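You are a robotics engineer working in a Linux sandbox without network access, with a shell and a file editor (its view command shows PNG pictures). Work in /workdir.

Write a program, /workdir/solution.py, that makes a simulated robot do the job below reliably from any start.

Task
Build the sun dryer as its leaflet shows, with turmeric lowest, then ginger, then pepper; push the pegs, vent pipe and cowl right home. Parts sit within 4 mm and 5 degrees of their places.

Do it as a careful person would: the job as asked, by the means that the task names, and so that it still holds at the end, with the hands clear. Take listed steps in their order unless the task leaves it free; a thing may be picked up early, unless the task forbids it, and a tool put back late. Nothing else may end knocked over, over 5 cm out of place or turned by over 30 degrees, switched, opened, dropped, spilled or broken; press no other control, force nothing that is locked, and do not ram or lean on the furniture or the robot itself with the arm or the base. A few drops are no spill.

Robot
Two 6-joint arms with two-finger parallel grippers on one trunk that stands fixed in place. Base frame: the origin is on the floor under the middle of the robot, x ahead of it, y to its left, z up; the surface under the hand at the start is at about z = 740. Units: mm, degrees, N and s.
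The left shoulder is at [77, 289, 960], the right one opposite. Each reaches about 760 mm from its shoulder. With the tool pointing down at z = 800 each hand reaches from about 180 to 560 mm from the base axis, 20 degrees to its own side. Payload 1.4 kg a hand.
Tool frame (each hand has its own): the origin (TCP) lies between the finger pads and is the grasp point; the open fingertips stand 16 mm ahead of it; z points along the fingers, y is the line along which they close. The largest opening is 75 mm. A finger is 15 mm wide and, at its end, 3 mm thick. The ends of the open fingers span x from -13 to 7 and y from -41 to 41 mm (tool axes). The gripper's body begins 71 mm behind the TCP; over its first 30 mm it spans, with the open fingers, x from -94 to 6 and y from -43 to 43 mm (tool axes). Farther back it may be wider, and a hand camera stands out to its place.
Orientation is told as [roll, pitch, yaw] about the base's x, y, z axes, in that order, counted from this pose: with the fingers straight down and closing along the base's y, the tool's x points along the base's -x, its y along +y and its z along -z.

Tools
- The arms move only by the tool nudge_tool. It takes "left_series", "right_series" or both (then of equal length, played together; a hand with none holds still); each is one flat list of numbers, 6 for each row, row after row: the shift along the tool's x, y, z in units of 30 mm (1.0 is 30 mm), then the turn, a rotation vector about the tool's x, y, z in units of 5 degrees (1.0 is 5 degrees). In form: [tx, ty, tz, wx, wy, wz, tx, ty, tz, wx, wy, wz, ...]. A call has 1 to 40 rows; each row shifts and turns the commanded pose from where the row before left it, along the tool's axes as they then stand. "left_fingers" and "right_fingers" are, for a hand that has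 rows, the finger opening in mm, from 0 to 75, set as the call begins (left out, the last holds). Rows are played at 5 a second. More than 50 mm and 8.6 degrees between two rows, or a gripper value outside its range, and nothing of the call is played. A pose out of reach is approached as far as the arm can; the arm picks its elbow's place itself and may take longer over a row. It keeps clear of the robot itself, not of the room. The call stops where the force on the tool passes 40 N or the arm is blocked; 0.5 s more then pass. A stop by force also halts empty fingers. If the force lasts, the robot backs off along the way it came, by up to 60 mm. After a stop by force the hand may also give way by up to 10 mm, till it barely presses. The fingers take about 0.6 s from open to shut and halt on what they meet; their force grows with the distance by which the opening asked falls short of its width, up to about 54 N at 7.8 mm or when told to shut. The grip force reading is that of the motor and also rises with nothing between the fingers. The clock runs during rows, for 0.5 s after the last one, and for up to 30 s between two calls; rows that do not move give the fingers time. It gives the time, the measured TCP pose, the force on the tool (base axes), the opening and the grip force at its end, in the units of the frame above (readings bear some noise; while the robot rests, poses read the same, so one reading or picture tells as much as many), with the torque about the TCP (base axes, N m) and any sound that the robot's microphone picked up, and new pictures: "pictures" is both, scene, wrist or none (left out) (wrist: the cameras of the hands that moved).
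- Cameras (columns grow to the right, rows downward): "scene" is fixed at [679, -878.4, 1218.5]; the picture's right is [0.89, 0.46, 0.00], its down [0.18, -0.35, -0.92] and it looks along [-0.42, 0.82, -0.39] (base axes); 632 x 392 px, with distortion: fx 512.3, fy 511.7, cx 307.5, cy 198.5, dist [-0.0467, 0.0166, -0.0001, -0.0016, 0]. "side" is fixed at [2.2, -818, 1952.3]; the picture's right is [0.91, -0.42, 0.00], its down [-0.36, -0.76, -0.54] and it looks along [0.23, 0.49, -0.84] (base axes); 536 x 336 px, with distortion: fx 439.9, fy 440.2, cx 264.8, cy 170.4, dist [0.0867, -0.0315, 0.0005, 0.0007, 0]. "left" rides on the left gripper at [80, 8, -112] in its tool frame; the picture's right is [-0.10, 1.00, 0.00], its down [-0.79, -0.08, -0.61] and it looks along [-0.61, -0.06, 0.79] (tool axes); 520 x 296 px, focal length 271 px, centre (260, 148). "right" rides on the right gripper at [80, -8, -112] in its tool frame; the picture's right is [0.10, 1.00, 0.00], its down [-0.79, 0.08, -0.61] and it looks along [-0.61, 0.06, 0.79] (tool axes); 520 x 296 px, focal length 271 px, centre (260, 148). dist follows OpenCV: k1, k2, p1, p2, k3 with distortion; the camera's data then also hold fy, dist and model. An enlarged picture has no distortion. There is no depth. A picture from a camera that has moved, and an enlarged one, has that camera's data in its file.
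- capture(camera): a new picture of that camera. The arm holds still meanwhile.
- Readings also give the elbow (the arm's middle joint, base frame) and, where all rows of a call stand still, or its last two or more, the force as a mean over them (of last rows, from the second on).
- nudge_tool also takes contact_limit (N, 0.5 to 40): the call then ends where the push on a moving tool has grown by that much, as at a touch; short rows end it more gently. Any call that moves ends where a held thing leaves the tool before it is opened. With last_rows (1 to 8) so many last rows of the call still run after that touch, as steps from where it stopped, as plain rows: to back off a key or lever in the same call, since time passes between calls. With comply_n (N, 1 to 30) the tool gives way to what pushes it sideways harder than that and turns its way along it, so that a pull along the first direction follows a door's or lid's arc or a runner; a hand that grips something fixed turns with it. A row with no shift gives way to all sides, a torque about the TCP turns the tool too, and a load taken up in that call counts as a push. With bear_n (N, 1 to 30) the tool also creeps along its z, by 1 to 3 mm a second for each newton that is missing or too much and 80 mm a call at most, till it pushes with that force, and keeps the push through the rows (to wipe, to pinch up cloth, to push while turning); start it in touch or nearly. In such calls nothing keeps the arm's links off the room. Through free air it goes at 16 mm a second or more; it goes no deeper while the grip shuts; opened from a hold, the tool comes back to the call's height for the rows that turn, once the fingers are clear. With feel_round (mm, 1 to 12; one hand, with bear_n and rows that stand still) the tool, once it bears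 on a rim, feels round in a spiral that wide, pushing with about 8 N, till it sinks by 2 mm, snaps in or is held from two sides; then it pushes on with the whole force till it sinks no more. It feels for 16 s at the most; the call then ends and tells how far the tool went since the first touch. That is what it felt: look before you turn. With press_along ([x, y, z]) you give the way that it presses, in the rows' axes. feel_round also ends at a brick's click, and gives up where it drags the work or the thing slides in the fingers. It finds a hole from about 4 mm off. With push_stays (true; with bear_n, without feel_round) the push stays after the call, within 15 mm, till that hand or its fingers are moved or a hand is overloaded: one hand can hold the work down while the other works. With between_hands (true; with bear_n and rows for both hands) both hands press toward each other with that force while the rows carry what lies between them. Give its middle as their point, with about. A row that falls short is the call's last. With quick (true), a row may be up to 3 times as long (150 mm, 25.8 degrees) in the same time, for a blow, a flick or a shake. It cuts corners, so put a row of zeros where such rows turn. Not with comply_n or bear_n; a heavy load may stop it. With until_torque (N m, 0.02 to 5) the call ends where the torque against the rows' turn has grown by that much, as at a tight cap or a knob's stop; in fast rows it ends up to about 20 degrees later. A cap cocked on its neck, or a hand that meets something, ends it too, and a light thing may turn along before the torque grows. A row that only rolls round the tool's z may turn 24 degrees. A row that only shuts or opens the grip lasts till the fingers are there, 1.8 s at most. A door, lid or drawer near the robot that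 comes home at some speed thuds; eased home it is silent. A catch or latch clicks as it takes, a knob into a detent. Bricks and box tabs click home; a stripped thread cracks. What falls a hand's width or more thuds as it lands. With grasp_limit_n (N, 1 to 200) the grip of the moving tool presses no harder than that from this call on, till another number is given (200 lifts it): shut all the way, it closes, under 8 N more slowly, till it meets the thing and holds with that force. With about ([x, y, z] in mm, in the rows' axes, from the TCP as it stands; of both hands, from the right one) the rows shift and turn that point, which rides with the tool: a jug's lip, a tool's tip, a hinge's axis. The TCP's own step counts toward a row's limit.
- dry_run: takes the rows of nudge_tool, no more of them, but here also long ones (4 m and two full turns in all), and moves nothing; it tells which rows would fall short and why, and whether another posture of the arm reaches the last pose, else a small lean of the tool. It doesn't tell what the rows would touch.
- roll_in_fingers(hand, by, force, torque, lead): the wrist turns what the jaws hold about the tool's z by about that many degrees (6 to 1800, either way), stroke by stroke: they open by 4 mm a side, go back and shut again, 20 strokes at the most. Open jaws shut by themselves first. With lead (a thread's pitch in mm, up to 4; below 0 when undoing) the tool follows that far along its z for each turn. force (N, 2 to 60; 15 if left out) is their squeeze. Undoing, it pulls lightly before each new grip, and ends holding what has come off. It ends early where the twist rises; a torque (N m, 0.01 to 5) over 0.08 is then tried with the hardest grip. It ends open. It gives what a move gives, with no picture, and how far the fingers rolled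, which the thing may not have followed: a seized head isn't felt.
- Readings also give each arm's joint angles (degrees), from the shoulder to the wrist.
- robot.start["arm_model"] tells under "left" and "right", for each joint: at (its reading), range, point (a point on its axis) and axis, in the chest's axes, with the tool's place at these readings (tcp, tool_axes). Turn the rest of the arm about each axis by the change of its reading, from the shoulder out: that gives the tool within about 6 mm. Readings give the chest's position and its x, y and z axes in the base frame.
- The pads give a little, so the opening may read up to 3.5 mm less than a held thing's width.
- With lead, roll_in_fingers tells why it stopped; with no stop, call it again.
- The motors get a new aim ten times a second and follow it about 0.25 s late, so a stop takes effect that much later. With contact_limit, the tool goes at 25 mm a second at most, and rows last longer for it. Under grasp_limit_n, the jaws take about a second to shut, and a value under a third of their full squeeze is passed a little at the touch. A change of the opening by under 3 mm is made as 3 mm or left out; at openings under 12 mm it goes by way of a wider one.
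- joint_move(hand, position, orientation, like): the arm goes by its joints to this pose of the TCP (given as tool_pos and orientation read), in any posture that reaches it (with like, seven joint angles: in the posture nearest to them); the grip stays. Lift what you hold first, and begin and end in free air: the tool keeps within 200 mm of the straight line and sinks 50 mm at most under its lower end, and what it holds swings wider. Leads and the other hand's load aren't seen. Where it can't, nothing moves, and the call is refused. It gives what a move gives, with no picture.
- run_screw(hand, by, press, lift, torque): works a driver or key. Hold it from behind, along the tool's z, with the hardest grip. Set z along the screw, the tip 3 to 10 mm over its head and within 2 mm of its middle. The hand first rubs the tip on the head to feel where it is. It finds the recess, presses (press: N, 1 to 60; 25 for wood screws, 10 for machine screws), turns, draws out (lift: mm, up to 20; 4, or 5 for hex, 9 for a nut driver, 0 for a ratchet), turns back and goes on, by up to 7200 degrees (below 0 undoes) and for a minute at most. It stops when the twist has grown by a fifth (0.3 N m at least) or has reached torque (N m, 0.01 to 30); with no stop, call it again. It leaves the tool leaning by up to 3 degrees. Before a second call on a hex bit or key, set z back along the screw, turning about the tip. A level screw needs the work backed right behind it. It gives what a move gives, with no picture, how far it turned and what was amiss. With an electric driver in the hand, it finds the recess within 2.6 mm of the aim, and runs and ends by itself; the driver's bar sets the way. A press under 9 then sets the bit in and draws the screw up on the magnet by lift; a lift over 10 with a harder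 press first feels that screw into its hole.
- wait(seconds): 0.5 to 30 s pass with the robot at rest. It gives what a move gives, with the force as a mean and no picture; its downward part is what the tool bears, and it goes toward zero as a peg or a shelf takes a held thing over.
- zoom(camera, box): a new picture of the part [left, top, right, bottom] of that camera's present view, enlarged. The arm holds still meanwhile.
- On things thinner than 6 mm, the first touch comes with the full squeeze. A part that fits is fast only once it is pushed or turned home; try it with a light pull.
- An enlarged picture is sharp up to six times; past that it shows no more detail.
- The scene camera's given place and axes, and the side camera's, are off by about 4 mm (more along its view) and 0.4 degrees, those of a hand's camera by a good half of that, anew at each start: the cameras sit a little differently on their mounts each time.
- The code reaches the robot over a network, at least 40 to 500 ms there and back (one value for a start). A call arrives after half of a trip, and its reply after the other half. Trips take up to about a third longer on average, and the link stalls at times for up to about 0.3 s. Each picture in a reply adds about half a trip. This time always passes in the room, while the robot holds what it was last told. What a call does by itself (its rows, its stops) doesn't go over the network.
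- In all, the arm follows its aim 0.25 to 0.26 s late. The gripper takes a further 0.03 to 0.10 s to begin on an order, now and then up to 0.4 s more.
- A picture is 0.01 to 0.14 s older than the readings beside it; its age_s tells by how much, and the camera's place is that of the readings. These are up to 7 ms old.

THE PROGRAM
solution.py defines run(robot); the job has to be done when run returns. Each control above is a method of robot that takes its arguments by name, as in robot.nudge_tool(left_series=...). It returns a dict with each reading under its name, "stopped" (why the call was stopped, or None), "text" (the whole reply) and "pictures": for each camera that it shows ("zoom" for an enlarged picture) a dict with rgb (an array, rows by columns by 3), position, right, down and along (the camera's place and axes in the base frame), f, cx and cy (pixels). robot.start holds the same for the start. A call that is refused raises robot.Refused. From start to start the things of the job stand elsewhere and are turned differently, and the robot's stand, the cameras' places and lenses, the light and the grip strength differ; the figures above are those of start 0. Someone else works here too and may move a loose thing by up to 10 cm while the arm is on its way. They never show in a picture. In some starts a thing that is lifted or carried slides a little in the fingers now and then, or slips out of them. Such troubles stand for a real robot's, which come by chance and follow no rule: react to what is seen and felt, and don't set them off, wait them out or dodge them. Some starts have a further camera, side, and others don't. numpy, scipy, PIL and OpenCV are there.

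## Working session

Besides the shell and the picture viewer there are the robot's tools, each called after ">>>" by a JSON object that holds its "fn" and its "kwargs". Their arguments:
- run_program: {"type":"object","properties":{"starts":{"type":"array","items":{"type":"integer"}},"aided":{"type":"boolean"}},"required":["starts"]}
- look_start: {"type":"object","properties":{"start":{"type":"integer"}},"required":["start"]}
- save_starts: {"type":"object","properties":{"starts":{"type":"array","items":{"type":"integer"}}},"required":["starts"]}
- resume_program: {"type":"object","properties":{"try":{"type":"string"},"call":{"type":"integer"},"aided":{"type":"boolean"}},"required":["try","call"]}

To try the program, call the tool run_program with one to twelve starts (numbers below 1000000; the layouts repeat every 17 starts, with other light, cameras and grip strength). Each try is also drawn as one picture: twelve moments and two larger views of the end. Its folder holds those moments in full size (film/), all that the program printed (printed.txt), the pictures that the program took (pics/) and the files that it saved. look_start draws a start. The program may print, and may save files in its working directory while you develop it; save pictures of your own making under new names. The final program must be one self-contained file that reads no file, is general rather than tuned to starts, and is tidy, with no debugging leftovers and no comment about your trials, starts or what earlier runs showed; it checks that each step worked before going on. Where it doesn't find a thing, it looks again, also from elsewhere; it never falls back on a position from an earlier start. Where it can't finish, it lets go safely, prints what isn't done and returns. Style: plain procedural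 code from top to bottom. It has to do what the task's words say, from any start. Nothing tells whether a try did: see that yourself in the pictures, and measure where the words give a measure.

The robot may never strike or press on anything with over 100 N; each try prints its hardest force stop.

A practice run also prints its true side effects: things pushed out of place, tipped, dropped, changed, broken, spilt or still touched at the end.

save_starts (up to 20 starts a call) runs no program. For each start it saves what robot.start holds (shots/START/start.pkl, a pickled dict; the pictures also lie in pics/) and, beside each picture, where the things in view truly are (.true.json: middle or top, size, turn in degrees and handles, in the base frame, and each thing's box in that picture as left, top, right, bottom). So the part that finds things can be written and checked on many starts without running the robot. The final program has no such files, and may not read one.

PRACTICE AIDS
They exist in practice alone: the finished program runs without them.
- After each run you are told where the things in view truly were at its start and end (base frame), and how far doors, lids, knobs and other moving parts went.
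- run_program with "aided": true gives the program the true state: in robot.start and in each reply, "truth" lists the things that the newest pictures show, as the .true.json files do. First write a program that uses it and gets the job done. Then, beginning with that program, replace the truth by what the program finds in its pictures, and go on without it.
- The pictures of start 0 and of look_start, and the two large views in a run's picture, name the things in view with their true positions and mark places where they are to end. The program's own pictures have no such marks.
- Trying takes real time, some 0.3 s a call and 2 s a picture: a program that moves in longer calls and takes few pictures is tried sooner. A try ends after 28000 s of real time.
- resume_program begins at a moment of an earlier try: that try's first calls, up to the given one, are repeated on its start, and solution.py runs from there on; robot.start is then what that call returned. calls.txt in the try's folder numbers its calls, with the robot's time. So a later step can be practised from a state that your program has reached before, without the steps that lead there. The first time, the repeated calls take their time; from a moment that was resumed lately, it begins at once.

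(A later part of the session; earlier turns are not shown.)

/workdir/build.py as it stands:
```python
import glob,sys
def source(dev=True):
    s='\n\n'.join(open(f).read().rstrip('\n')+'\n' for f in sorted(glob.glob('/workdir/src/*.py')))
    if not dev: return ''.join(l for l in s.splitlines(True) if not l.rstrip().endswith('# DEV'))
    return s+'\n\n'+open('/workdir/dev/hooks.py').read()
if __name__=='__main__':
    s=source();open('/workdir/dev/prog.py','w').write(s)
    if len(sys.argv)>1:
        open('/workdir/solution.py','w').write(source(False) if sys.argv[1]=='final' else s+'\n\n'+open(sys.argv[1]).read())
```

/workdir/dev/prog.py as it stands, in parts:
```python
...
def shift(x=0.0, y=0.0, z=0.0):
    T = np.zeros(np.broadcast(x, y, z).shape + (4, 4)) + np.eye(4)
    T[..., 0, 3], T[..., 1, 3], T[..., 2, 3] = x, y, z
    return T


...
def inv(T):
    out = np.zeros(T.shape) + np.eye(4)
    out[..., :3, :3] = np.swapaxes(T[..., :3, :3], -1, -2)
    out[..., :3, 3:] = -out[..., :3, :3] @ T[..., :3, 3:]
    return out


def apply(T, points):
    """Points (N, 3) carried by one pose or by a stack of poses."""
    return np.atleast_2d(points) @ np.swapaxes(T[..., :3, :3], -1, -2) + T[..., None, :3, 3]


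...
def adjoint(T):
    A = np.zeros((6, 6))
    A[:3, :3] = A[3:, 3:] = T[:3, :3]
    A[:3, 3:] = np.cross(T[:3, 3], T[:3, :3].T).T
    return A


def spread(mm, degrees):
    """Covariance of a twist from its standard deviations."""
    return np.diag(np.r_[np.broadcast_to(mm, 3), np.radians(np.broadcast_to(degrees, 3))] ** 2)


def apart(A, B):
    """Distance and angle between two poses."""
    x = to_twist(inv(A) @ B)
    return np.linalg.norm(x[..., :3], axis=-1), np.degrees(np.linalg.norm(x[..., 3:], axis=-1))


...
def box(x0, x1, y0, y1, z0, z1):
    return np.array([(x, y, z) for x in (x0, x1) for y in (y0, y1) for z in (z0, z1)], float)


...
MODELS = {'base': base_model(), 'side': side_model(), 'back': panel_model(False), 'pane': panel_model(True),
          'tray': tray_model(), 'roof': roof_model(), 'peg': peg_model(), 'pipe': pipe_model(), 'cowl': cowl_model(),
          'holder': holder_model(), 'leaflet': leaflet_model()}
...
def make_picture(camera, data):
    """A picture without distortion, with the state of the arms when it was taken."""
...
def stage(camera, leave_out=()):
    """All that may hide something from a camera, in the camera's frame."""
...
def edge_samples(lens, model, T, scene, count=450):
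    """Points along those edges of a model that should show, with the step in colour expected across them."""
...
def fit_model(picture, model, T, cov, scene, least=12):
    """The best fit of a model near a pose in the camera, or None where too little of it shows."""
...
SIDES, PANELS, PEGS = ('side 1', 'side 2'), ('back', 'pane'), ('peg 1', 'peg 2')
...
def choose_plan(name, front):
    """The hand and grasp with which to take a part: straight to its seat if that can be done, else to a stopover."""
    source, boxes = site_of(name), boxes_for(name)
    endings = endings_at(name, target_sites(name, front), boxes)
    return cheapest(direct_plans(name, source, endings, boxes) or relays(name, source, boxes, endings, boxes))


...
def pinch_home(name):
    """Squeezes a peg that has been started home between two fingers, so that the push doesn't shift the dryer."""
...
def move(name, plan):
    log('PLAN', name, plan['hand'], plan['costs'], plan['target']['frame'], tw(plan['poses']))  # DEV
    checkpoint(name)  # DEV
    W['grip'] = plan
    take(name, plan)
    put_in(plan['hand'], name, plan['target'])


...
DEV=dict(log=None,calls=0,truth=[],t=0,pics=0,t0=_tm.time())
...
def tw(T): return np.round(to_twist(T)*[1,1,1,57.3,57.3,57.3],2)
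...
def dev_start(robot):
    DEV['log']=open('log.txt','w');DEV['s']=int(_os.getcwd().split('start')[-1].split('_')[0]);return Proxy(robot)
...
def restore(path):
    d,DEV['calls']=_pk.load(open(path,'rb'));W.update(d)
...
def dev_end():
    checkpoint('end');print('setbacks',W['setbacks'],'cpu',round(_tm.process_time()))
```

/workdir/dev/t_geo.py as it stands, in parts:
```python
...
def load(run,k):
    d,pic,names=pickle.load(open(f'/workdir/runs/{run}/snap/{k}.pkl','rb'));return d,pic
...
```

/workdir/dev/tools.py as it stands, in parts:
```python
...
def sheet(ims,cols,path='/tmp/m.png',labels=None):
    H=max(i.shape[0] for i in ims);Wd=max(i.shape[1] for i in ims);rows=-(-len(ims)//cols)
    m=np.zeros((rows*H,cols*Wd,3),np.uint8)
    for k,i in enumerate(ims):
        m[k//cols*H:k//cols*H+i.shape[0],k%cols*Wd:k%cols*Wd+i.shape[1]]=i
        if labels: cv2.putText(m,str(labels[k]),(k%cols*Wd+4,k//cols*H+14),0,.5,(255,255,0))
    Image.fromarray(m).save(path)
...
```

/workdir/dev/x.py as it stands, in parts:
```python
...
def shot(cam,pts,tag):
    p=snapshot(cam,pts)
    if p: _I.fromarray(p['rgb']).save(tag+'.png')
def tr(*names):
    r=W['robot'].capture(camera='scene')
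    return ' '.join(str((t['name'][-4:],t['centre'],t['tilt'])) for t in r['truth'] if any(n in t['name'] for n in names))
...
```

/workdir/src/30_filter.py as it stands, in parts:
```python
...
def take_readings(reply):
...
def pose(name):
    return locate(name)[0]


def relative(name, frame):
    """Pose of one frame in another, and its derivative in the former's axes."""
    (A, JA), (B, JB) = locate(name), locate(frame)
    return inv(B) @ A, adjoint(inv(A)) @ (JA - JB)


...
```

```bash
cd /workdir; python3 - <<'E'
from PIL import Image
import glob
fs=sorted(glob.glob('runs/003_start0/pics/*zoom.png'))+sorted(glob.glob('runs/004_start1/pics/*zoom.png'))+sorted(glob.glob('runs/005_start0/pics/*zoom.png'))
print(len(fs))
W,H=260,150
m=Image.new('RGB',(W*6,H*((len(fs)+5)//6)))
from PIL import ImageDraw
d=ImageDraw.Draw(m)
for k,f in enumerate(fs):
    m.paste(Image.open(f).resize((W,H)),(k%6*W,k//6*H));d.text((k%6*W+2,k//6*H+2),f[5:8]+'/'+f.split('/')[-1][:3],fill=(255,0,0))
m.save('/tmp/m.png')
E
```

```text
41
```

View /tmp/m.png

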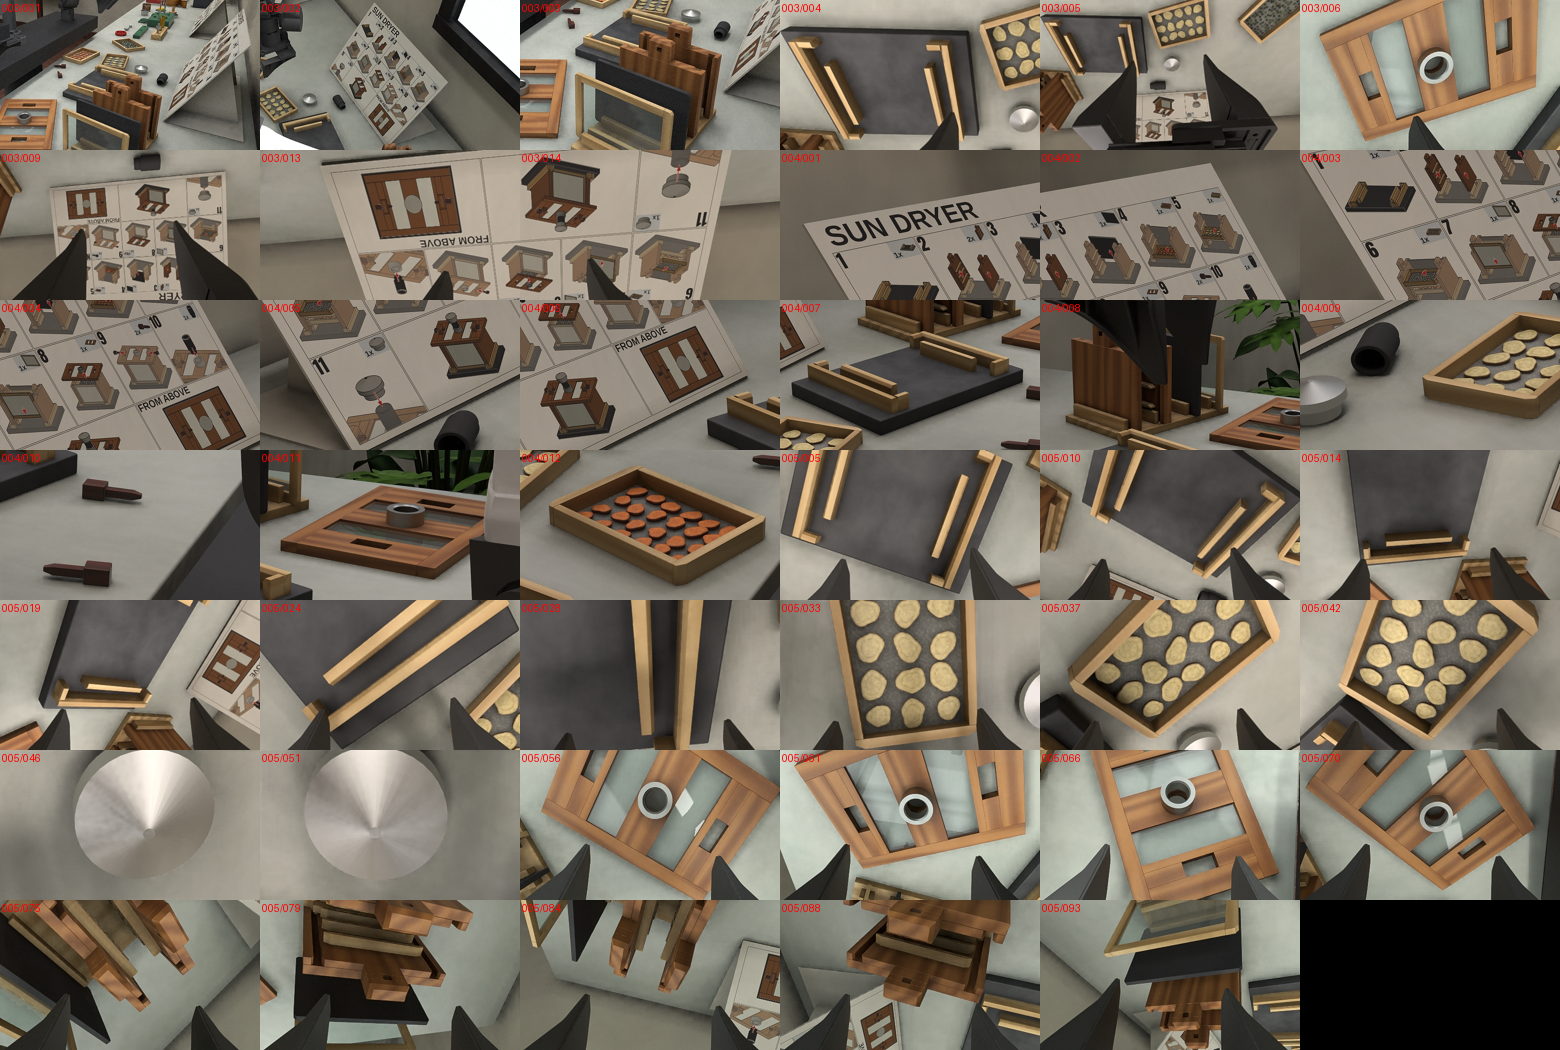

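```bash
cd /workdir; python3 - <<'E'
from PIL import Image
a=Image.open('runs/004_start1/pics/004_zoom.png');b=Image.open('runs/003_start0/pics/013_zoom.png');c=Image.open('runs/004_start1/pics/005_zoom.png');d=Image.open('runs/004_start1/pics/006_zoom.png')
print(a.size,b.size)
def cr(i,box):
    w,h=i.size;return i.crop([int(box[0]*w),int(box[1]*h),int(box[2]*w),int(box[3]*h)]).resize((700,480),Image.LANCZOS).point(lambda v:min(255,int(v*1.5)))
m=Image.new('RGB',(1400,960))
m.paste(cr(a,(.4,.03,.75,.52)),(0,0));m.paste(cr(b,(.36,.08,.74,.6)),(700,0));m.paste(cr(c,(.58,.02,.98,.56)),(0,480));m.paste(cr(d,(.42,.15,.82,.72)),(700,480));m.save('/tmp/m.png')
E
```

```text
(632, 389) (520, 296)
```

View /tmp/m.png

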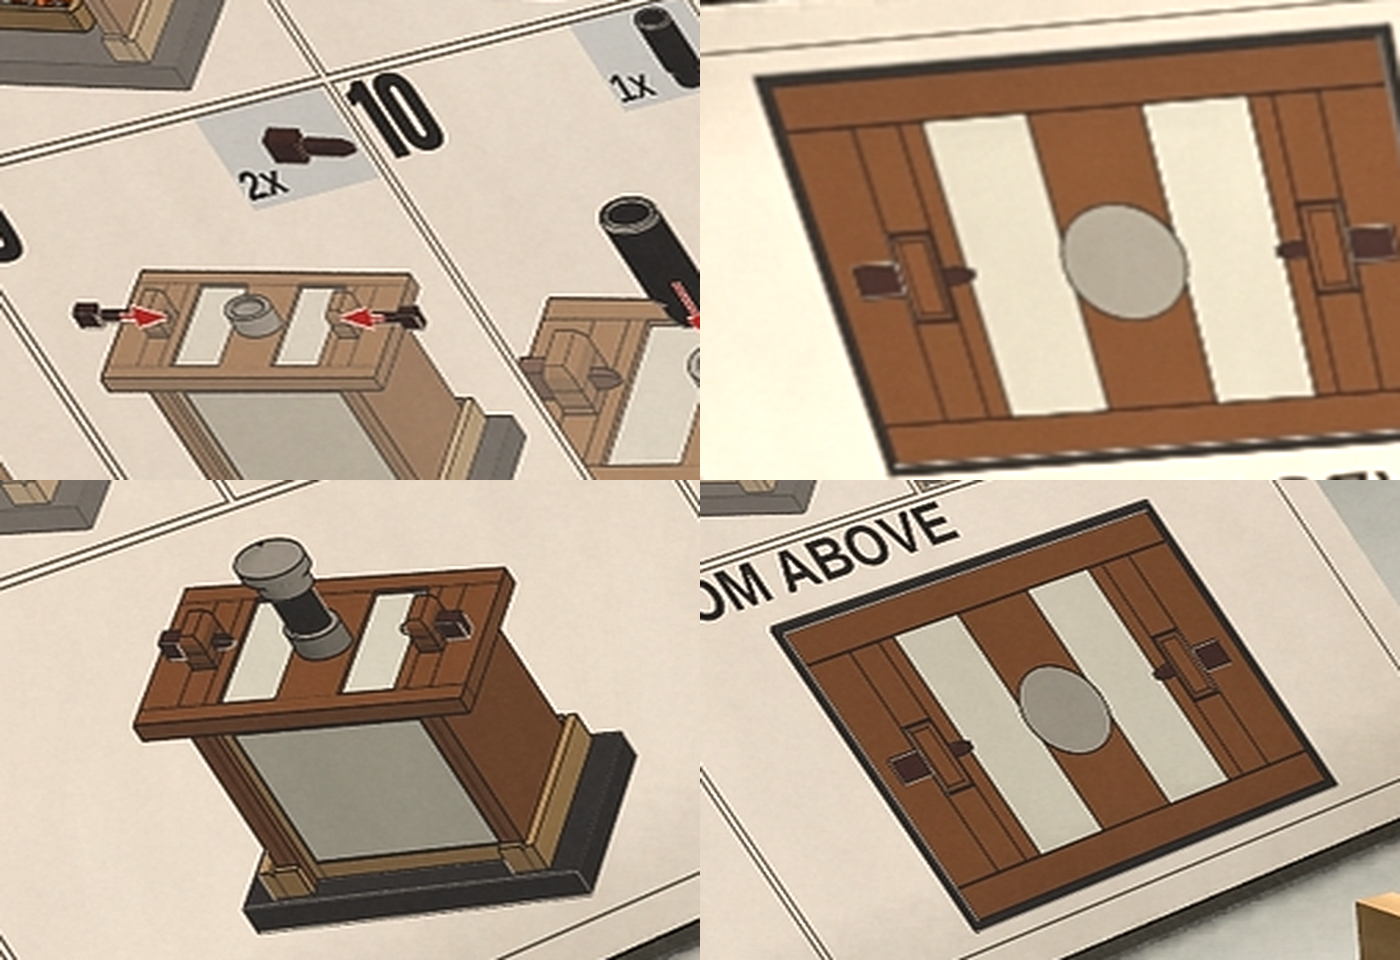

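```bash
cd /workdir; for r in 026 027 028 029 030 031 032; do echo "== $r"; tail -n +1 runs/${r}_start22/printed.txt | cut -c1-200 | head -16; done
```

```text
== 026
   TRUTH {'name': 'roof peg', 'centre': [364.0, -70.0, 904.0], 'size': [47.0, 14.0, 14.0], 'yaw': -2.0, 'tilt': 1, 'foot_top_z': [897.0, 912.0]} {'name': 'roof peg', 'centre': [283.0, -477.0, 747.0], 
07, -1.83, -0.05]
right_ft_torque: [0.08, 0.11, 0.63]
right_finger_gap: 33.7
right_finger_force: 54.3
right_joint angles: [32.3, 7.6, 0.0, 110.3, 38.6, 67.8, -47.1]
right_elbow: [106.1, -270.9, 1222.0]
chest position: [0.0, -0.0, 960.1]
chest axes: [[1.0, 0.0, 0.0], [0.0, 1.0, 0.0], [0.0, 0.0, 1.0]]
== 027
6 35.6 4.1 0
10 34.9 11.4 0
15 34.9 11.7 0
20 34.6 20.0 0
28 34.4 26.7 0
200 33.7 50.5 0
f 4 F [-4.4, -3.3, -0.8] moved [ 2.13 -0.18 -0.03 -0.33 -0.31  0.04] snaps 0 
f 8 F [-5.5, -3.0, -0.9] moved [ 4.58 -0.76  0.13 -0.5  -0.98 -0.18] snaps 0 
f 11 F [-9.9, -3.5, -0.7] moved [ 6.59 -0.68  0.32 -0.43 -1.32 -0.26] snaps 0 
f 0 F [1.8, -1.0, 4.8] moved [ 0.95  0.25 -0.01 -0.12 -0.16  0.01] snaps 0 
f -4 F [3.8, 0.5, 4.2] moved [-2.77  0.69 -0.07  0.24  0.33  0.39] snaps 0 
f -8 F [7.6, -0.6, 5.5] moved [-7.35  0.72 -0.51  0.32  1.19  0.89] snaps 0 
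f 0 F [1.3, -1.3, 4.1] moved [-1.95  0.94 -0.08 -0.08  0.13  0.87] snaps 0 
== 028
poke (np.float64(2.230407819685234), 'left') [ 14.   1.  88.  -8. 297.]
('side', [524.0, -76.0, 840.0], 0) ('side', [373.0, -70.0, 840.0], 0) (' peg', [364.0, -69.0, 904.0], 0) (' peg', [283.0, -477.0, 747.0], 0)
f 3 F [-1.1, 0.6, -1.2] moved [ 1.29 -0.51  0.5  -0.1   0.01 -0.  ] snaps 0 ('base', [448.0, -73.0, 760.0], 0) ('side', [524.0, -76.0, 840.0], 0) ('side', [373.0, -70.0, 840.0], 0) (' peg', [366.0, -6
f 5 F [-0.6, -0.6, -2.0] moved [ 1.99 -0.24  0.73 -0.1   0.01 -0.1 ] snaps 0 ('base', [448.0, -73.0, 760.0], 0) ('side', [524.0, -76.0, 840.0], 1) ('side', [374.0, -70.0, 840.0], 0) (' peg', [366.0, -
f 7 F [-1.5, 2.3, 1.7] moved [ 2.78 -0.32  1.15 -0.4  -0.04 -0.05] snaps 0 ('base', [448.0, -73.0, 760.0], 0) ('side', [524.0, -76.0, 840.0], 1) ('side', [374.0, -70.0, 840.0], 0) (' peg', [367.0, -69
f 9 F [-1.6, 1.3, 0.6] moved [ 3.88 -0.12  1.36 -0.5  -0.02 -0.06] snaps 0 ('base', [448.0, -73.0, 760.0], 0) ('side', [524.0, -76.0, 840.0], 1) ('side', [375.0, -70.0, 840.0], 1) (' peg', [368.0, -69
f 11 F [-2.2, 0.7, 0.2] moved [ 4.38 -0.1   1.61 -0.51 -0.12 -0.01] snaps 0 ('base', [448.0, -73.0, 760.0], 0) ('side', [524.0, -76.0, 840.0], 1) ('side', [375.0, -70.0, 840.0], 1) (' peg', [369.0, -6
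f 13 F [-2.3, -0.8, -0.6] moved [ 5.87 -0.41  2.21 -0.71 -0.09 -0.01] snaps 0 ('base', [448.0, -73.0, 760.0], 0) ('side', [524.0, -76.0, 840.0], 1) ('side', [375.0, -70.0, 840.0], 1) (' peg', [369.0, 
f 15 F [-2.9, -2.5, -1.3] moved [ 6.36 -0.64  2.46 -0.82 -0.17 -0.16] snaps 0 ('base', [448.0, -73.0, 760.0], 0) ('side', [525.0, -76.0, 840.0], 1) ('side', [376.0, -70.0, 840.0], 2) (' peg', [370.0, 
f 7 F [-0.4, -1.4, 0.2] moved [ 5.69  0.19  1.44 -0.61 -0.1  -0.19] snaps 0 ('base', [448.0, -73.0, 760.0], 0) ('side', [524.0, -76.0, 840.0], 1) ('side', [375.0, -70.0, 840.0], 1) (' peg', [369.0, -6
f 0 F [0.4, -1.5, -1.2] moved [ 3.1  -0.47  0.88 -0.08  0.1   0.07] snaps 0 ('base', [448.0, -73.0, 760.0], 0) ('side', [524.0, -76.0, 840.0], 0) ('side', [374.0, -70.0, 840.0], 1) (' peg', [368.0, -6
== 029
poke (np.float64(2.230407819685234), 'left') [ 14.   1.  88.  -8. 297.]
('side', [524.0, -76.0, 840.0], 0) ('side', [373.0, -70.0, 840.0], 0) (' peg', [364.0, -69.0, 904.0], 0) (' peg', [283.0, -477.0, 747.0], 0)
4 [-3.5, 1.4, 1.9] [ 6.8  -0.09  0.6 ] 0 None ('base', [448.0, -73.0, 760.0], 0) ('side', [525.0, -76.0, 840.0], 1) ('side', [376.0, -70.0, 840.0], 2) (' peg', [370.0, -69.0, 904.0], 2) (' peg', [283.
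6 [-8.0, 1.9, 2.7] [ 8.   -0.19  0.71] 0 None ('base', [448.0, -73.0, 760.0], 0) ('side', [525.0, -76.0, 840.0], 1) ('side', [376.0, -70.0, 840.0], 2) (' peg', [370.0, -70.0, 904.0], 2) (' peg', [283.
8 [-9.5, -0.1, 1.2] [9.   0.22 0.93] 0 None ('base', [448.0, -73.0, 760.0], 0) ('side', [525.0, -76.0, 840.0], 1) ('side', [376.0, -70.0, 840.0], 2) (' peg', [370.0, -70.0, 905.0], 2) (' peg', [283.0,
10 [-10.3, 1.3, 3.3] [9.7  0.01 1.33] 0 None ('base', [448.0, -73.0, 760.0], 0) ('side', [525.0, -76.0, 840.0], 1) ('side', [376.0, -70.0, 841.0], 2) (' peg', [371.0, -70.0, 905.0], 2) (' peg', [283.0
12 [-12.9, 1.3, 4.9] [11.57 -0.16  2.99] 0 None ('base', [448.0, -73.0, 760.0], 0) ('side', [526.0, -76.0, 840.0], 2) ('side', [377.0, -70.0, 842.0], 3) (' peg', [372.0, -70.0, 907.0], 2) (' peg', [28
14 [-13.4, 3.1, 5.9] [13.66 -0.44  5.23] 0 None ('base', [449.0, -73.0, 760.0], 0) ('side', [527.0, -76.0, 841.0], 3) ('side', [378.0, -71.0, 844.0], 4) (' peg', [375.0, -70.0, 909.0], 3) (' peg', [28
== 030
poke (np.float64(2.230407819685234), 'left') [ 14.   1.  88.  -8. 297.]
208 [9.02 9.11 9.13]
37.3
('side', [524.0, -76.0, 840.0], 0) ('side', [374.0, -70.0, 840.0], 0) (' peg', [366.0, -70.0, 904.0], 1) (' peg', [283.0, -477.0, 747.0], 0)
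8 [-7.9, 1.6, 0.5] [3.2, 0.6, 0.4] [6.3  0.12 0.6 ] 0 None ('base', [448.0, -73.0, 760.0], 0) ('side', [525.0, -76.0, 840.0], 1) ('side', [376.0, -70.0, 840.0], 2) (' peg', [370.0, -69.0, 904.0], 2) (
12 [-13.8, 1.4, 3.7] [3.0, 1.4, -0.1] [7.71 0.24 0.51] 0 None ('base', [448.0, -73.0, 760.0], 0) ('side', [525.0, -76.0, 840.0], 1) ('side', [376.0, -70.0, 840.0], 2) (' peg', [370.0, -69.0, 904.0], 2
15 [-16.0, 3.5, 3.3] [2.8, 0.6, 0.3] [8.7  0.04 1.32] 0 None ('base', [448.0, -73.0, 760.0], 0) ('side', [525.0, -76.0, 840.0], 1) ('side', [376.0, -70.0, 840.0], 2) (' peg', [371.0, -70.0, 905.0], 2)
18 [-17.2, 1.7, 4.4] [3.2, 0.2, 0.2] [11.8   0.55  2.07] 0 None ('base', [450.0, -73.0, 760.0], 0) ('side', [528.0, -76.0, 840.0], 2) ('side', [378.0, -70.0, 841.0], 2) (' peg', [374.0, -69.0, 906.0],
21 [-17.6, 2.6, 4.0] [4.7, -0.1, 0.5] [18.7   0.97  2.96] 0 None ('base', [456.0, -72.0, 760.0], 0) ('side', [534.0, -75.0, 841.0], 2) ('side', [385.0, -69.0, 842.0], 3) (' peg', [381.0, -69.0, 907.0]
24 [-20.6, 4.3, 4.9] [6.3, -0.8, 2.1] [29.2   1.26  3.17] 0 None ('base', [466.0, -72.0, 760.0], 0) ('side', [544.0, -74.0, 841.0], 2) ('side', [395.0, -69.0, 842.0], 3) (' peg', [391.0, -68.0, 907.0]
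27 [-22.7, 2.5, 4.1] [8.7, -1.2, 0.5] [41.11  1.96  3.19] 0 None ('base', [477.0, -72.0, 760.0], 0) ('side', [555.0, -74.0, 841.0], 3) ('side', [406.0, -69.0, 842.0], 3) (' peg', [402.0, -68.0, 907.0]
== 031
26 [9.62 9.77 9.93] [-16.6    0.    12.42   0.   145.01   0.  ]
12.8 ('side', [524.0, -76.0, 840.0], 0) ('side', [374.0, -70.0, 840.0], 0) (' peg', [365.0, -70.0, 904.0], 0) (' peg', [283.0, -477.0, 747.0], 0)
f 2 F [-0.7, -1.6, 0.8] moved [-1.44  0.02 -0.32 -0.22  0.41  0.14] snaps 0 ('side', [524.0, -76.0, 840.0], 0) ('side', [373.0, -70.0, 840.0], 0) (' peg', [364.0, -70.0, 904.0], 0) (' peg', [283.0, -4
f 4 F [1.3, 1.8, 2.6] moved [-3.39  0.72 -0.7   0.05  0.82  0.53] snaps 0 ('side', [523.0, -76.0, 840.0], 0) ('side', [373.0, -70.0, 840.0], 1) (' peg', [363.0, -70.0, 904.0], 1) (' peg', [283.0, -477
f 6 F [0.9, -0.1, 3.8] moved [-5.5   0.24 -1.1   0.    1.42  0.61] snaps 0 ('side', [522.0, -76.0, 840.0], 1) ('side', [372.0, -70.0, 840.0], 1) (' peg', [362.0, -70.0, 904.0], 1) (' peg', [283.0, -47
f 8 F [1.1, -1.4, 4.9] moved [-8.92  0.1  -1.2  -0.04  2.34  1.07] snaps 0 ('side', [522.0, -76.0, 840.0], 1) ('side', [371.0, -70.0, 840.0], 2) (' peg', [360.0, -70.0, 904.0], 2) (' peg', [283.0, -47
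f 10 F [3.8, 2.5, 8.8] moved [-10.78  -0.33  -1.69   0.14   2.54   1.21] snaps 0 ('side', [521.0, -76.0, 840.0], 2) ('side', [371.0, -70.0, 840.0], 2) (' peg', [358.0, -70.0, 904.0], 2) (' peg', [283.
== 032
26 [9.62 9.77 9.93] [-16.6    0.    12.42   0.   145.01   0.  ]
12.8 ('side', [524.0, -76.0, 840.0], 0) ('side', [374.0, -70.0, 840.0], 0) (' peg', [365.0, -70.0, 904.0], 0) (' peg', [283.0, -477.0, 747.0], 0)
4 [-1.9, -3.3, -3.0] [-3.65 -0.22  0.71] ('side', [522.0, -76.0, 840.0], 1) ('side', [372.0, -70.0, 840.0], 1) (' peg', [362.0, -70.0, 905.0], 0) (' peg', [283.0, -477.0, 747.0], 0)
8 [2.7, 2.4, 0.0] [-7.    0.51  1.06] ('side', [524.0, -76.0, 840.0], 0) ('side', [373.0, -70.0, 840.0], 0) (' peg', [359.0, -69.0, 905.0], 0) (' peg', [283.0, -477.0, 747.0], 0)
12 [-1.0, -2.2, 0.3] [-12.76   0.11   0.1 ] ('side', [524.0, -76.0, 840.0], 0) ('side', [373.0, -70.0, 840.0], 0) (' peg', [353.0, -70.0, 904.0], 0) (' peg', [283.0, -477.0, 747.0], 0)
16 [2.1, 2.8, 0.4] [-15.09   0.17   0.36] ('side', [524.0, -76.0, 840.0], 0) ('side', [373.0, -70.0, 840.0], 0) (' peg', [351.0, -70.0, 904.0], 0) (' peg', [283.0, -477.0, 747.0], 0)
20 [2.8, 2.0, 0.5] [-19.67   0.49   0.22] ('side', [524.0, -76.0, 840.0], 0) ('side', [373.0, -70.0, 840.0], 0) (' peg', [346.0, -70.0, 904.0], 0) (' peg', [283.0, -477.0, 747.0], 0)
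```

```bash
cd /workdir; python3 - <<'E'
from PIL import Image,ImageDraw
fs=['runs/027_start22/'+x+'.png' for x in('a6','a15','a28','a200','z')]+['runs/029_start22/z.png']
m=Image.new('RGB',(520*3,296*2));d=ImageDraw.Draw(m)
for k,f in enumerate(fs):
    m.paste(Image.open(f).resize((520,296)).point(lambda v:int(255*(v/255)**.65)),(k%3*520,k//3*296));d.text((k%3*520+2,k//3*296+2),f[5:],fill=(255,255,0))
m.save('/tmp/m.png')
E
```

```text
(no output)
```

View /tmp/m.png

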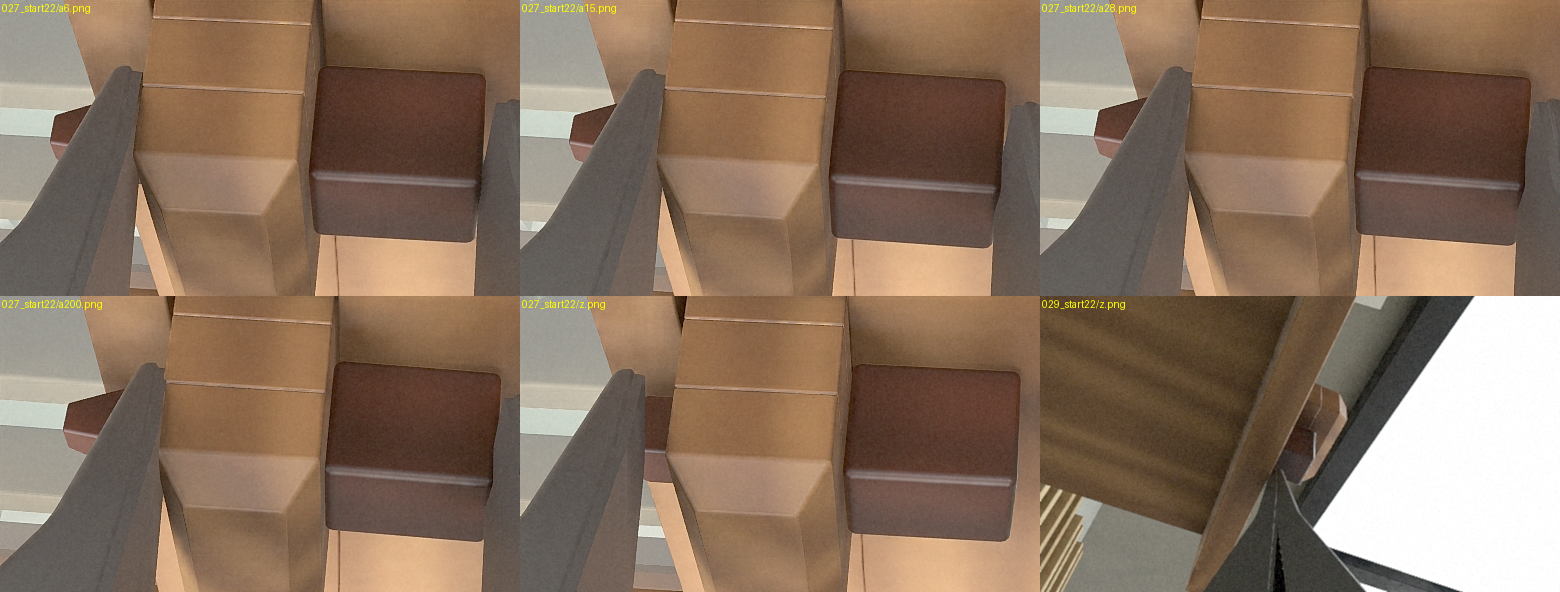

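```bash
cd /workdir; for s in 19 21 24; do grep -n -B22 -A1 'pinched' runs/033_start$s/log.txt | grep -E 'snap |fit .* peg|pinched|truth' | cut -c1-170; done; cat dev/t_snap.py
```

```text
1915-    snap 532
1919-    snap 532b
1928-      fit left f1605 peg 1 m0.81 n346 w16.9 d7.0mm 2.1deg
1929-      fit scene f3019 peg 1 m0.76 n70 w0.8 d0.4mm 0.1deg
1930:  pinched False [0.81 0.76] (np.float64(1.3000812779135873), np.float64(2.1378276044507336))
1931-    truth peg 1 in base [ 82.64   1.99 163.94] est [ 83.7    0.21 164.5 ] yaw -93.00 est -93.70 tilt 0 [897.0, 911.0] [47.0, 14.0, 14.0]
2100-    snap 579
2103-    snap 579b
2106-      fit scene f3051 peg 1 m0.91 n76 w0.6 d0.1mm 0.2deg
2111-      fit right f1574 peg 2 m0.54 n371 w19.2 d2.2mm 2.8deg
2112-      fit scene f3051 peg 2 m0.81 n25 w3.0 d3.2mm 3.6deg
2113-      fit scene f3051 peg 2 m0.82 n26 w3.0 d3.2mm 3.6deg
2114-      fit right f1574 peg 2 m0.38 n365 w6.2 d0.5mm 1.0deg
2115-      fit right f1574 peg 2 m0.84 n420 w58.9 d9.3mm 1.4deg
2116-      fit scene f3051 peg 2 m0.73 n25 w0.7 d0.4mm 0.0deg
2117-      fit scene f3051 peg 2 m0.79 n26 w7.9 d3.4mm 3.5deg
2118-      fit right f1574 peg 2 m0.38 n391 w6.3 d1.0mm 1.6deg
2119:  pinched False [0.84 0.73] (np.float64(1.3616375746250184), np.float64(1.2635140471687596))
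2120-    truth peg 2 in base [-84.9    2.3  163.91] est [-83.37  -0.63 163.99] yaw 87.00 est 88.30 tilt 0 [897.0, 911.0] [47.0, 14.0, 14.0]
2362-    snap 700
2365-    snap 700b
2370-      fit right f1602 peg 1 m0.90 n271 w24.4 d14.1mm 1.9deg
2371-      fit scene f3054 peg 1 m0.85 n43 w1.1 d0.4mm 0.1deg
2372:  pinched False [0.9  0.85] (np.float64(1.2950596072047778), np.float64(2.0744901546576564))
2373-    truth peg 1 in base [-79.01  -9.94 163.88] est [-82.89  -0.27 164.15] yaw 82.00 est 83.20 tilt 0 [897.0, 911.0] [47.0, 14.0, 14.0]
2569-    snap 755
2573-    snap 755b
2576-      fit scene f3049 peg 1 m0.83 n43 w0.8 d0.1mm 0.1deg
2579-      fit left f1439 peg 2 m0.74 n374 w15.8 d7.4mm 2.5deg
2580-      fit scene f3049 peg 2 m0.88 n106 w1.1 d0.3mm 0.0deg
2581-      fit scene f3049 peg 2 m0.95 n110 w3.5 d6.1mm 1.8deg
2582-      fit left f1439 peg 2 m0.81 n443 w4.5 d1.1mm 1.0deg
2583:  pinched False [0.95 0.81] (np.float64(0.7575476431176773), np.float64(1.677236974762878))
2584-    truth peg 2 in base [ 87.66  -8.78 163.82] est [ 83.78  -0.29 164.19] yaw -97.00 est -95.70 tilt 0 [897.0, 911.0] [47.0, 14.0, 14.0]
1693-    snap 496
1696-    snap 496b
1705-      fit right f1638 peg 1 m0.91 n325 w15.5 d7.5mm 2.9deg
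1706-      fit scene f3015 peg 1 m0.86 n78 w0.8 d0.5mm 0.3deg
1707:  pinched False [0.91 0.86] (np.float64(1.5415889654650707), np.float64(2.3483513989353275))
1708-    truth peg 1 in base [ 70.34  -2.75 164.21] est [ 83.49  -0.1  164.45] yaw -10.00 est -10.60 tilt 0 [897.0, 911.0] [47.0, 14.0, 14.0]
1903-    snap 554
1906-    snap 554b
1910-      fit scene f3011 peg 1 m0.43 n13 w1.0 d0.5mm 0.0deg
1915-      fit right f1620 peg 2 m0.76 n336 w23.8 d14.5mm 2.2deg
1916-      fit scene f3011 peg 2 m0.83 n34 w0.8 d0.5mm 0.1deg
1917:  pinched False [0.76 0.83] (np.float64(0.3888279772746362), np.float64(2.725798592613424))
1918-    truth peg 2 in base [-97.24  -2.32 163.66] est [-83.57   0.54 164.56] yaw 166.00 est 167.00 tilt 0 [897.0, 911.0] [47.0, 14.0, 14.0]
from tools import *
run=sys.argv[1];ims=[];lab=[]
for k in sys.argv[2:]:
    raw=k.endswith('r');k=k.rstrip('r')
    d,pic,names=pickle.load(open(f'/workdir/runs/{run}/snap/{k}.pkl','rb'));W.clear();W.update(d)
    s=620/pic['rgb'].shape[1]
    ims.append(cv2.resize((255*(pic['rgb']/255.)**.7).astype(np.uint8),None,fx=s,fy=s,interpolation=cv2.INTER_CUBIC) if raw else overlay(pic,None,s,.7));lab.append(k)
sheet(ims,2,labels=lab)
```

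```bash
cd /workdir; python3 build.py >/dev/null; cat > dev/t_x.py <<'E'
from tools import *
ims=[];lab=[]
for run,k in (('19','532'),('19','579'),('21','700'),('21','755'),('24','496'),('24','554')):
    d,pic,names=pickle.load(open(f'/workdir/runs/033_start{run}/snap/{k}.pkl','rb'))
    ims.append((255*(pic['rgb']/255.)**.6).astype(np.uint8));lab.append(run+'/'+k)
sheet(ims,3,labels=lab)
E
python3 dev/t_x.py
```

```text
(no output)
```

View /tmp/m.png

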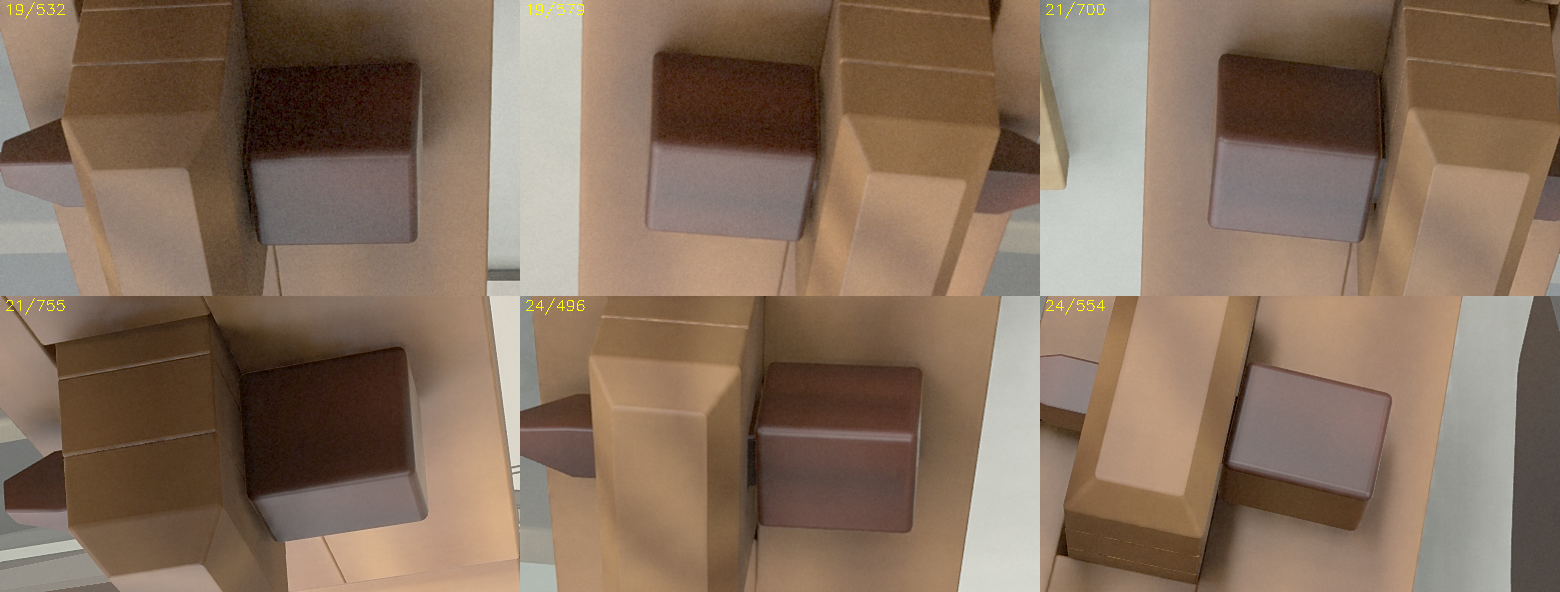

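```bash
cd /workdir; ls runs/027_start22/pics | grep json | tr '\n' ' '; cat runs/027_start22/pics/$(ls runs/027_start22/pics | grep zoom.json | head -1) | head -c 700; echo; tail -25 runs/027_start22/solution.py | head -24; ls runs/028_start22/pics | grep json | tr '\n' ' '
```

```text
501_zoom.json 505_zoom.json 509_zoom.json 513_zoom.json 517_zoom.json 521_zoom.json 531_zoom.json {"position": [341.2, -202.0, 981.4], "right": [-0.9924, 0.0706, -0.1006], "down": [-0.0687, 0.3603, 0.9303], "along": [0.1019, 0.9302, -0.3527], "f": 1484.1, "cx": 322.9, "cy": 290.3, "age_s": 0.044}
def shot(cam,pts,tag):
    p=snapshot(cam,pts)
    if p: _I.fromarray(p['rgb']).save(tag+'.png')
def tr(*names):
    r=W['robot'].capture(camera='scene')
    return ' '.join(str((t['name'][-4:],t['centre'],t['tilt'])) for t in r['truth'] if any(n in t['name'] for n in names))
def ramp(hand,point,d,forces,*names,each=None):
    q0=W['state'][hand]['q'];T0=pose(hand);p,a=joint_axes(hand,link_frames(hand,true_joints(hand),pose('mount '+hand)))
    lead=np.degrees((a*np.cross((point-p)/1000,d)).sum(1)/STIFFNESS);last=0
    for f in forces:
        n=2+int(abs(f-last)/4)
        P=link_frames(hand,q0+np.r_[np.linspace(last,f,n+1),f,f][:,None]*lead,nominal_mount(hand))[5];last=f
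        ok=nudge(hand,inv(P[:-1])@P[1:]);r=DEV['reply']
        print('f',f,'F',r[hand+'_ft_force'],'moved',tw(shift(*-point)@pose(hand)@inv(T0)@shift(*point)),'snaps',W['snaps'],tr(*names) if names else '')
        if each: each(f)
        if not ok: break
def run(robot):
    W['robot']=robot=dev_start(robot)
    restore('/workdir/runs/025_start22/ck_0452_pinchpeg1.pkl');take_readings(robot.start)
    hand='right';pts=outline('peg 1');S=pose('base')@W['seated']['peg 1']
    for f in(6,10,15,20,28,200):
        set_fingers(hand,0,grasp_limit_n=f);set_fingers(hand,0);set_fingers(hand,0)
        print(f,W['state'][hand]['gap'],DEV['reply'][hand+'_finger_force'],W['snaps']);shot(hand,pts,f'a{f}')
    ramp(hand,S[:3,3],S[:3,0],[4,8,11,0,-4,-8,0])
506_zoom.json 507_zoom.json 510_scene.json 512_scene.json 513_zoom.json 515_scene.json 516_zoom.json 518_scene.json 519_zoom.json 521_scene.json 522_zoom.json 524_scene.json 525_zoom.json 527_scene.json 528_zoom.json 530_scene.json 531_zoom.json 533_scene.json 534_zoom.json 536_scene.json 537_zoom.json 539_zoom.json 
```

```bash
cd /workdir; cat > dev/t_x.py <<'E'
from tools import *
restore('/workdir/runs/025_start22/ck_0452_pinchpeg1.pkl')
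side=min(SIDES,key=lambda s:apart(W['seated'][s],W['seated']['peg 1'])[0])
ims=[]
Ts=relative(side,'eye right')[0];Tp=Ts@shift(-9,0,144)@ (inv(W['seated']['peg 1'])@relative('peg 1','base')[0]*0+np.eye(4))
for k in(501,505,509,513,517,521,531):
    j=json.load(open(f'/workdir/runs/027_start22/pics/{k}_zoom.json'));j['rgb']=np.array(Image.open(f'/workdir/runs/027_start22/pics/{k}_zoom.png').convert('RGB'))
    pic=make_picture('right',j);W['state']['right']['gap']=35 if k<531 else 50
    sc=stage('right',[side,'peg 1','roof'])
    for it in range(3):
        f=fit_model(pic,MODELS['peg'],Tp,spread(2 if it==0 else .5,2 if it==0 else .7),dict(sc,solids=sc['solids']+[(MODELS['side'],Ts),(MODELS['roof'],Ts@shift(80,0,125))]));Tp=f['pose']
        A=adjoint(shift(0,0,-144))
        g=fit_model(pic,MODELS['side'],Ts,A@spread(2 if it==0 else .5,1 if it==0 else .5)@A.T,dict(sc,solids=sc['solids']+[(MODELS['peg'],Tp),(MODELS['roof'],Ts@shift(80,0,125))]));Ts=g['pose']
    print(k,round(f['match'],2),round(g['match'],2),tw(inv(Ts@shift(-8,0,144))@Tp))
    img=(255*(pic['rgb']/255.)**.6).astype(np.uint8)
    for m,T,o in((MODELS['peg'],Tp,(MODELS['side'],Ts)),(MODELS['side'],Ts,(MODELS['peg'],Tp))):
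        for u in edge_samples(pic,m,T,dict(sc,solids=sc['solids']+[o,(MODELS['roof'],Ts@shift(80,0,125))]))['uv']: cv2.circle(img,tuple(int(round(v)) for v in u*16),8,(0,255,0),-1,cv2.LINE_AA,4)
    ims.append(img)
sheet([ims[0],ims[5]],2)
E
python3 dev/t_x.py
```

```text
501 0.75 0.84 [-0.41 -1.67  0.89  0.64  0.85  1.94]
505 0.83 0.8 [-0.39  1.46 -0.98  1.25  2.76  3.69]
509 0.84 0.81 [-0.42  1.05 -0.86  0.96  3.12  4.13]
513 0.79 0.79 [-0.31  0.22 -0.59  0.72  2.97  4.02]
517 0.75 0.73 [ 0.    1.12 -1.12  0.9   2.15  2.39]
521 0.67 0.76 [-0.32 -2.93  0.89  0.13  3.08  3.55]
531 0.68 0.81 [-0.74  2.24 -1.96  0.78  2.6   3.69]
```

View /tmp/m.png

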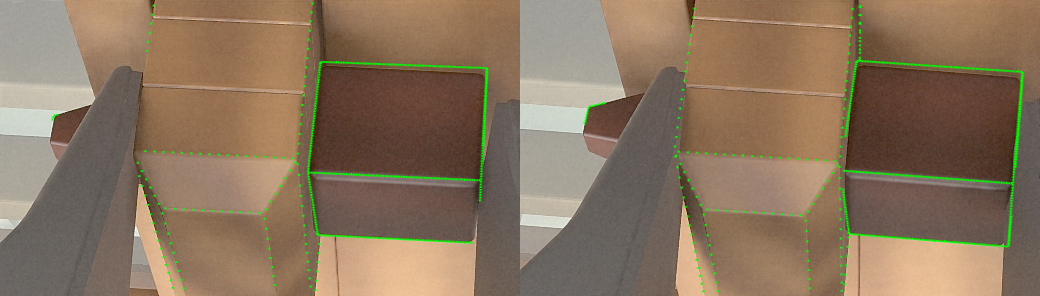

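```bash
cd /workdir; ls runs/033_start24 | grep -i peg; cat dev/xlib.py - > dev/x.py <<'E'
def run(robot):
    global target_sites,set_fingers,pinch_poses
    W['robot']=robot=dev_start(robot)
    import glob
    restore(sorted(glob.glob('/workdir/runs/033_start24/ck_*_peg1.pkl'))[-1]);take_readings(robot.start)
    old=target_sites
    target_sites=lambda n,f:[s for s in old(n,f) if s['home'][0,3]<0]
    move('peg 1',choose_plan('peg 1',W['front']))
    sf=set_fingers;pp=pinch_poses
    def straight(n):
        P,c=pp(n*3);return P,c+np.degrees(np.arccos(np.abs(P[:,0,1])))/2
    pinch_poses=straight
    done=[]
    def slow(hand,gap,**o):
        if gap==0 and not done:
            done.append(1);pts=apply(pose('base')@W['seated']['peg 1'],box(-20,18,-8,8,-8,8))
            for i,f in enumerate((2,4,8,16,200,16,8,4,2)):
                sf(hand,0,grasp_limit_n=f);sf(hand,0);sf(hand,0);sf(hand,0)
                print(f,W['state'][hand]['gap'],DEV['reply'][hand+'_finger_force'],W['snaps']);shot(hand,pts,f'a{i}')
            sf(hand,42,grasp_limit_n=2);sf(hand,42);shot(hand,pts,'a9');print(tr('peg','side'))
            sf(hand,0,grasp_limit_n=200);sf(hand,0);shot(hand,pts,'b0');sf(hand,52);shot(hand,pts,'b1')
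        elif gap: sf(hand,gap,**o)
    set_fingers=slow
    pinch_home('peg 1');dev_end()
E
python3 build.py dev/x.py
```

```text
ck_0033_peg2.pkl
ck_0051_hoverpeg2.pkl
ck_0439_peg1.pkl
ck_0466_hoverpeg1.pkl
ck_0489_pinchpeg1.pkl
ck_0496_peg2.pkl
ck_0521_hoverpeg2.pkl
ck_0547_pinchpeg2.pkl
```

>>> {"fn": "resume_program", "kwargs": {"try": "033_start24", "call": 439, "aided": true}}

```text
start 24: the program ran to its end; ended at 798 s after 106 calls; force stops 0; side effects: none; picture: runs/034_start24/film.png
truly, at the start (base frame, mm): slate dryer base middle [474.0, -126.0, 760.0], turned 167.0 degrees; dryer side middle [511.0, -311.0, 832.0], turned -72.0 degrees; dryer side middle [526.0, -359.0, 832.0], turned 108.0 degrees; black back panel middle [545.0, -421.0, 814.0], turned 18.0 degrees; turmeric tray middle [284.0, 105.0, 749.0], turned -85.0 degrees; ginger tray middle [419.0, 106.0, 749.0], turned -81.0 degrees; pepper tray middle [397.0, 346.0, 749.0], turned 38.0 degrees; framed front pane middle [560.0, -469.0, 814.0], turned 18.0 degrees; glazed dryer roof middle [293.0, -420.0, 754.0], turned -94.0 degrees; roof peg middle [294.0, -54.0, 747.0], turned -147.0 degrees; roof peg middle [234.0, -209.0, 747.0], turned -96.0 degrees; black vent pipe middle [567.0, 45.0, 754.0], turned 13.0 degrees; vent cowl middle [538.0, 123.0, 754.0], turned -55.0 degrees; panel holder middle [535.0, -387.0, 756.0], turned -72.0 degrees; red handwheel middle [310.0, 475.0, 748.0], turned -90.0 degrees
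truly, at the end (base frame, mm): slate dryer base middle [474.0, -126.0, 760.0], turned 167.0 degrees; dryer side middle [548.0, -143.0, 840.0], turned 167.0 degrees; dryer side middle [401.0, -109.0, 840.0], turned -13.0 degrees; black back panel middle [462.0, -182.0, 822.0], turned -13.0 degrees; turmeric tray middle [475.0, -126.0, 799.0], turned -13.0 degrees; ginger tray middle [475.0, -127.0, 831.0], turned -13.0 degrees; pepper tray middle [474.0, -126.0, 863.0], turned -12.0 degrees; framed front pane middle [487.0, -69.0, 822.0], turned -13.0 degrees; glazed dryer roof middle [474.0, -125.0, 899.0], turned -13.0 degrees; roof peg middle [291.0, -35.0, 747.0], turned -79.0 degrees; roof peg middle [556.0, -144.0, 904.0], turned 166.0 degrees; black vent pipe middle [567.0, 45.0, 754.0], turned 13.0 degrees; vent cowl middle [538.0, 123.0, 754.0], turned -55.0 degrees; sun dryer leaflet middle [748.0, -14.0, 873.0], turned -94.0 degrees; panel holder middle [535.0, -387.0, 756.0], turned -72.0 degrees; red handwheel middle [310.0, 475.0, 748.0], turned -90.0 degrees
2 34.5 3.3 0
4 34.5 3.9 0
8 34.0 7.5 0
16 33.8 14.3 0
200 33.0 49.7 0
16 33.5 19.1 0
8 34.0 8.0 0
4 34.0 7.6 0
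2 34.0 6.0 0
('side', [548.0, -143.0, 840.0], 0) ('side', [401.0, -109.0, 840.0], 1) (' peg', [291.0, -35.0, 747.0], 0) (' peg', [555.0, -144.0, 904.0], 0)
setbacks 0 cpu 6
```

```bash
cd /workdir; grep -E 'pinch|heard' runs/034_start24/log.txt | cut -c1-160; python3 - <<'E'
from PIL import Image,ImageDraw
fs=['a0','a1','a2','a4','a6','a8','a9','b0','b1']
m=Image.new('RGB',(520*3,296*3));d=ImageDraw.Draw(m)
for k,f in enumerate(fs):
    m.paste(Image.open(f'runs/034_start24/{f}.png').resize((520,296)).point(lambda v:int(255*(v/255)**.6)),(k%3*520,k//3*296));d.text((k%3*520+2,k//3*296+2),f,fill=(255,255,0))
m.save('/tmp/m.png')
E
```

```text
  pinch right 9.67 8.83 364 [  -2.18   15.7    16.22  107.05 -104.83   41.76]
== checkpoint pinch peg 1 call 486 cpu 4 wall 482
  pinched False [0.8  0.91] (np.float64(1.153916945553557), np.float64(4.994207802342541))
```

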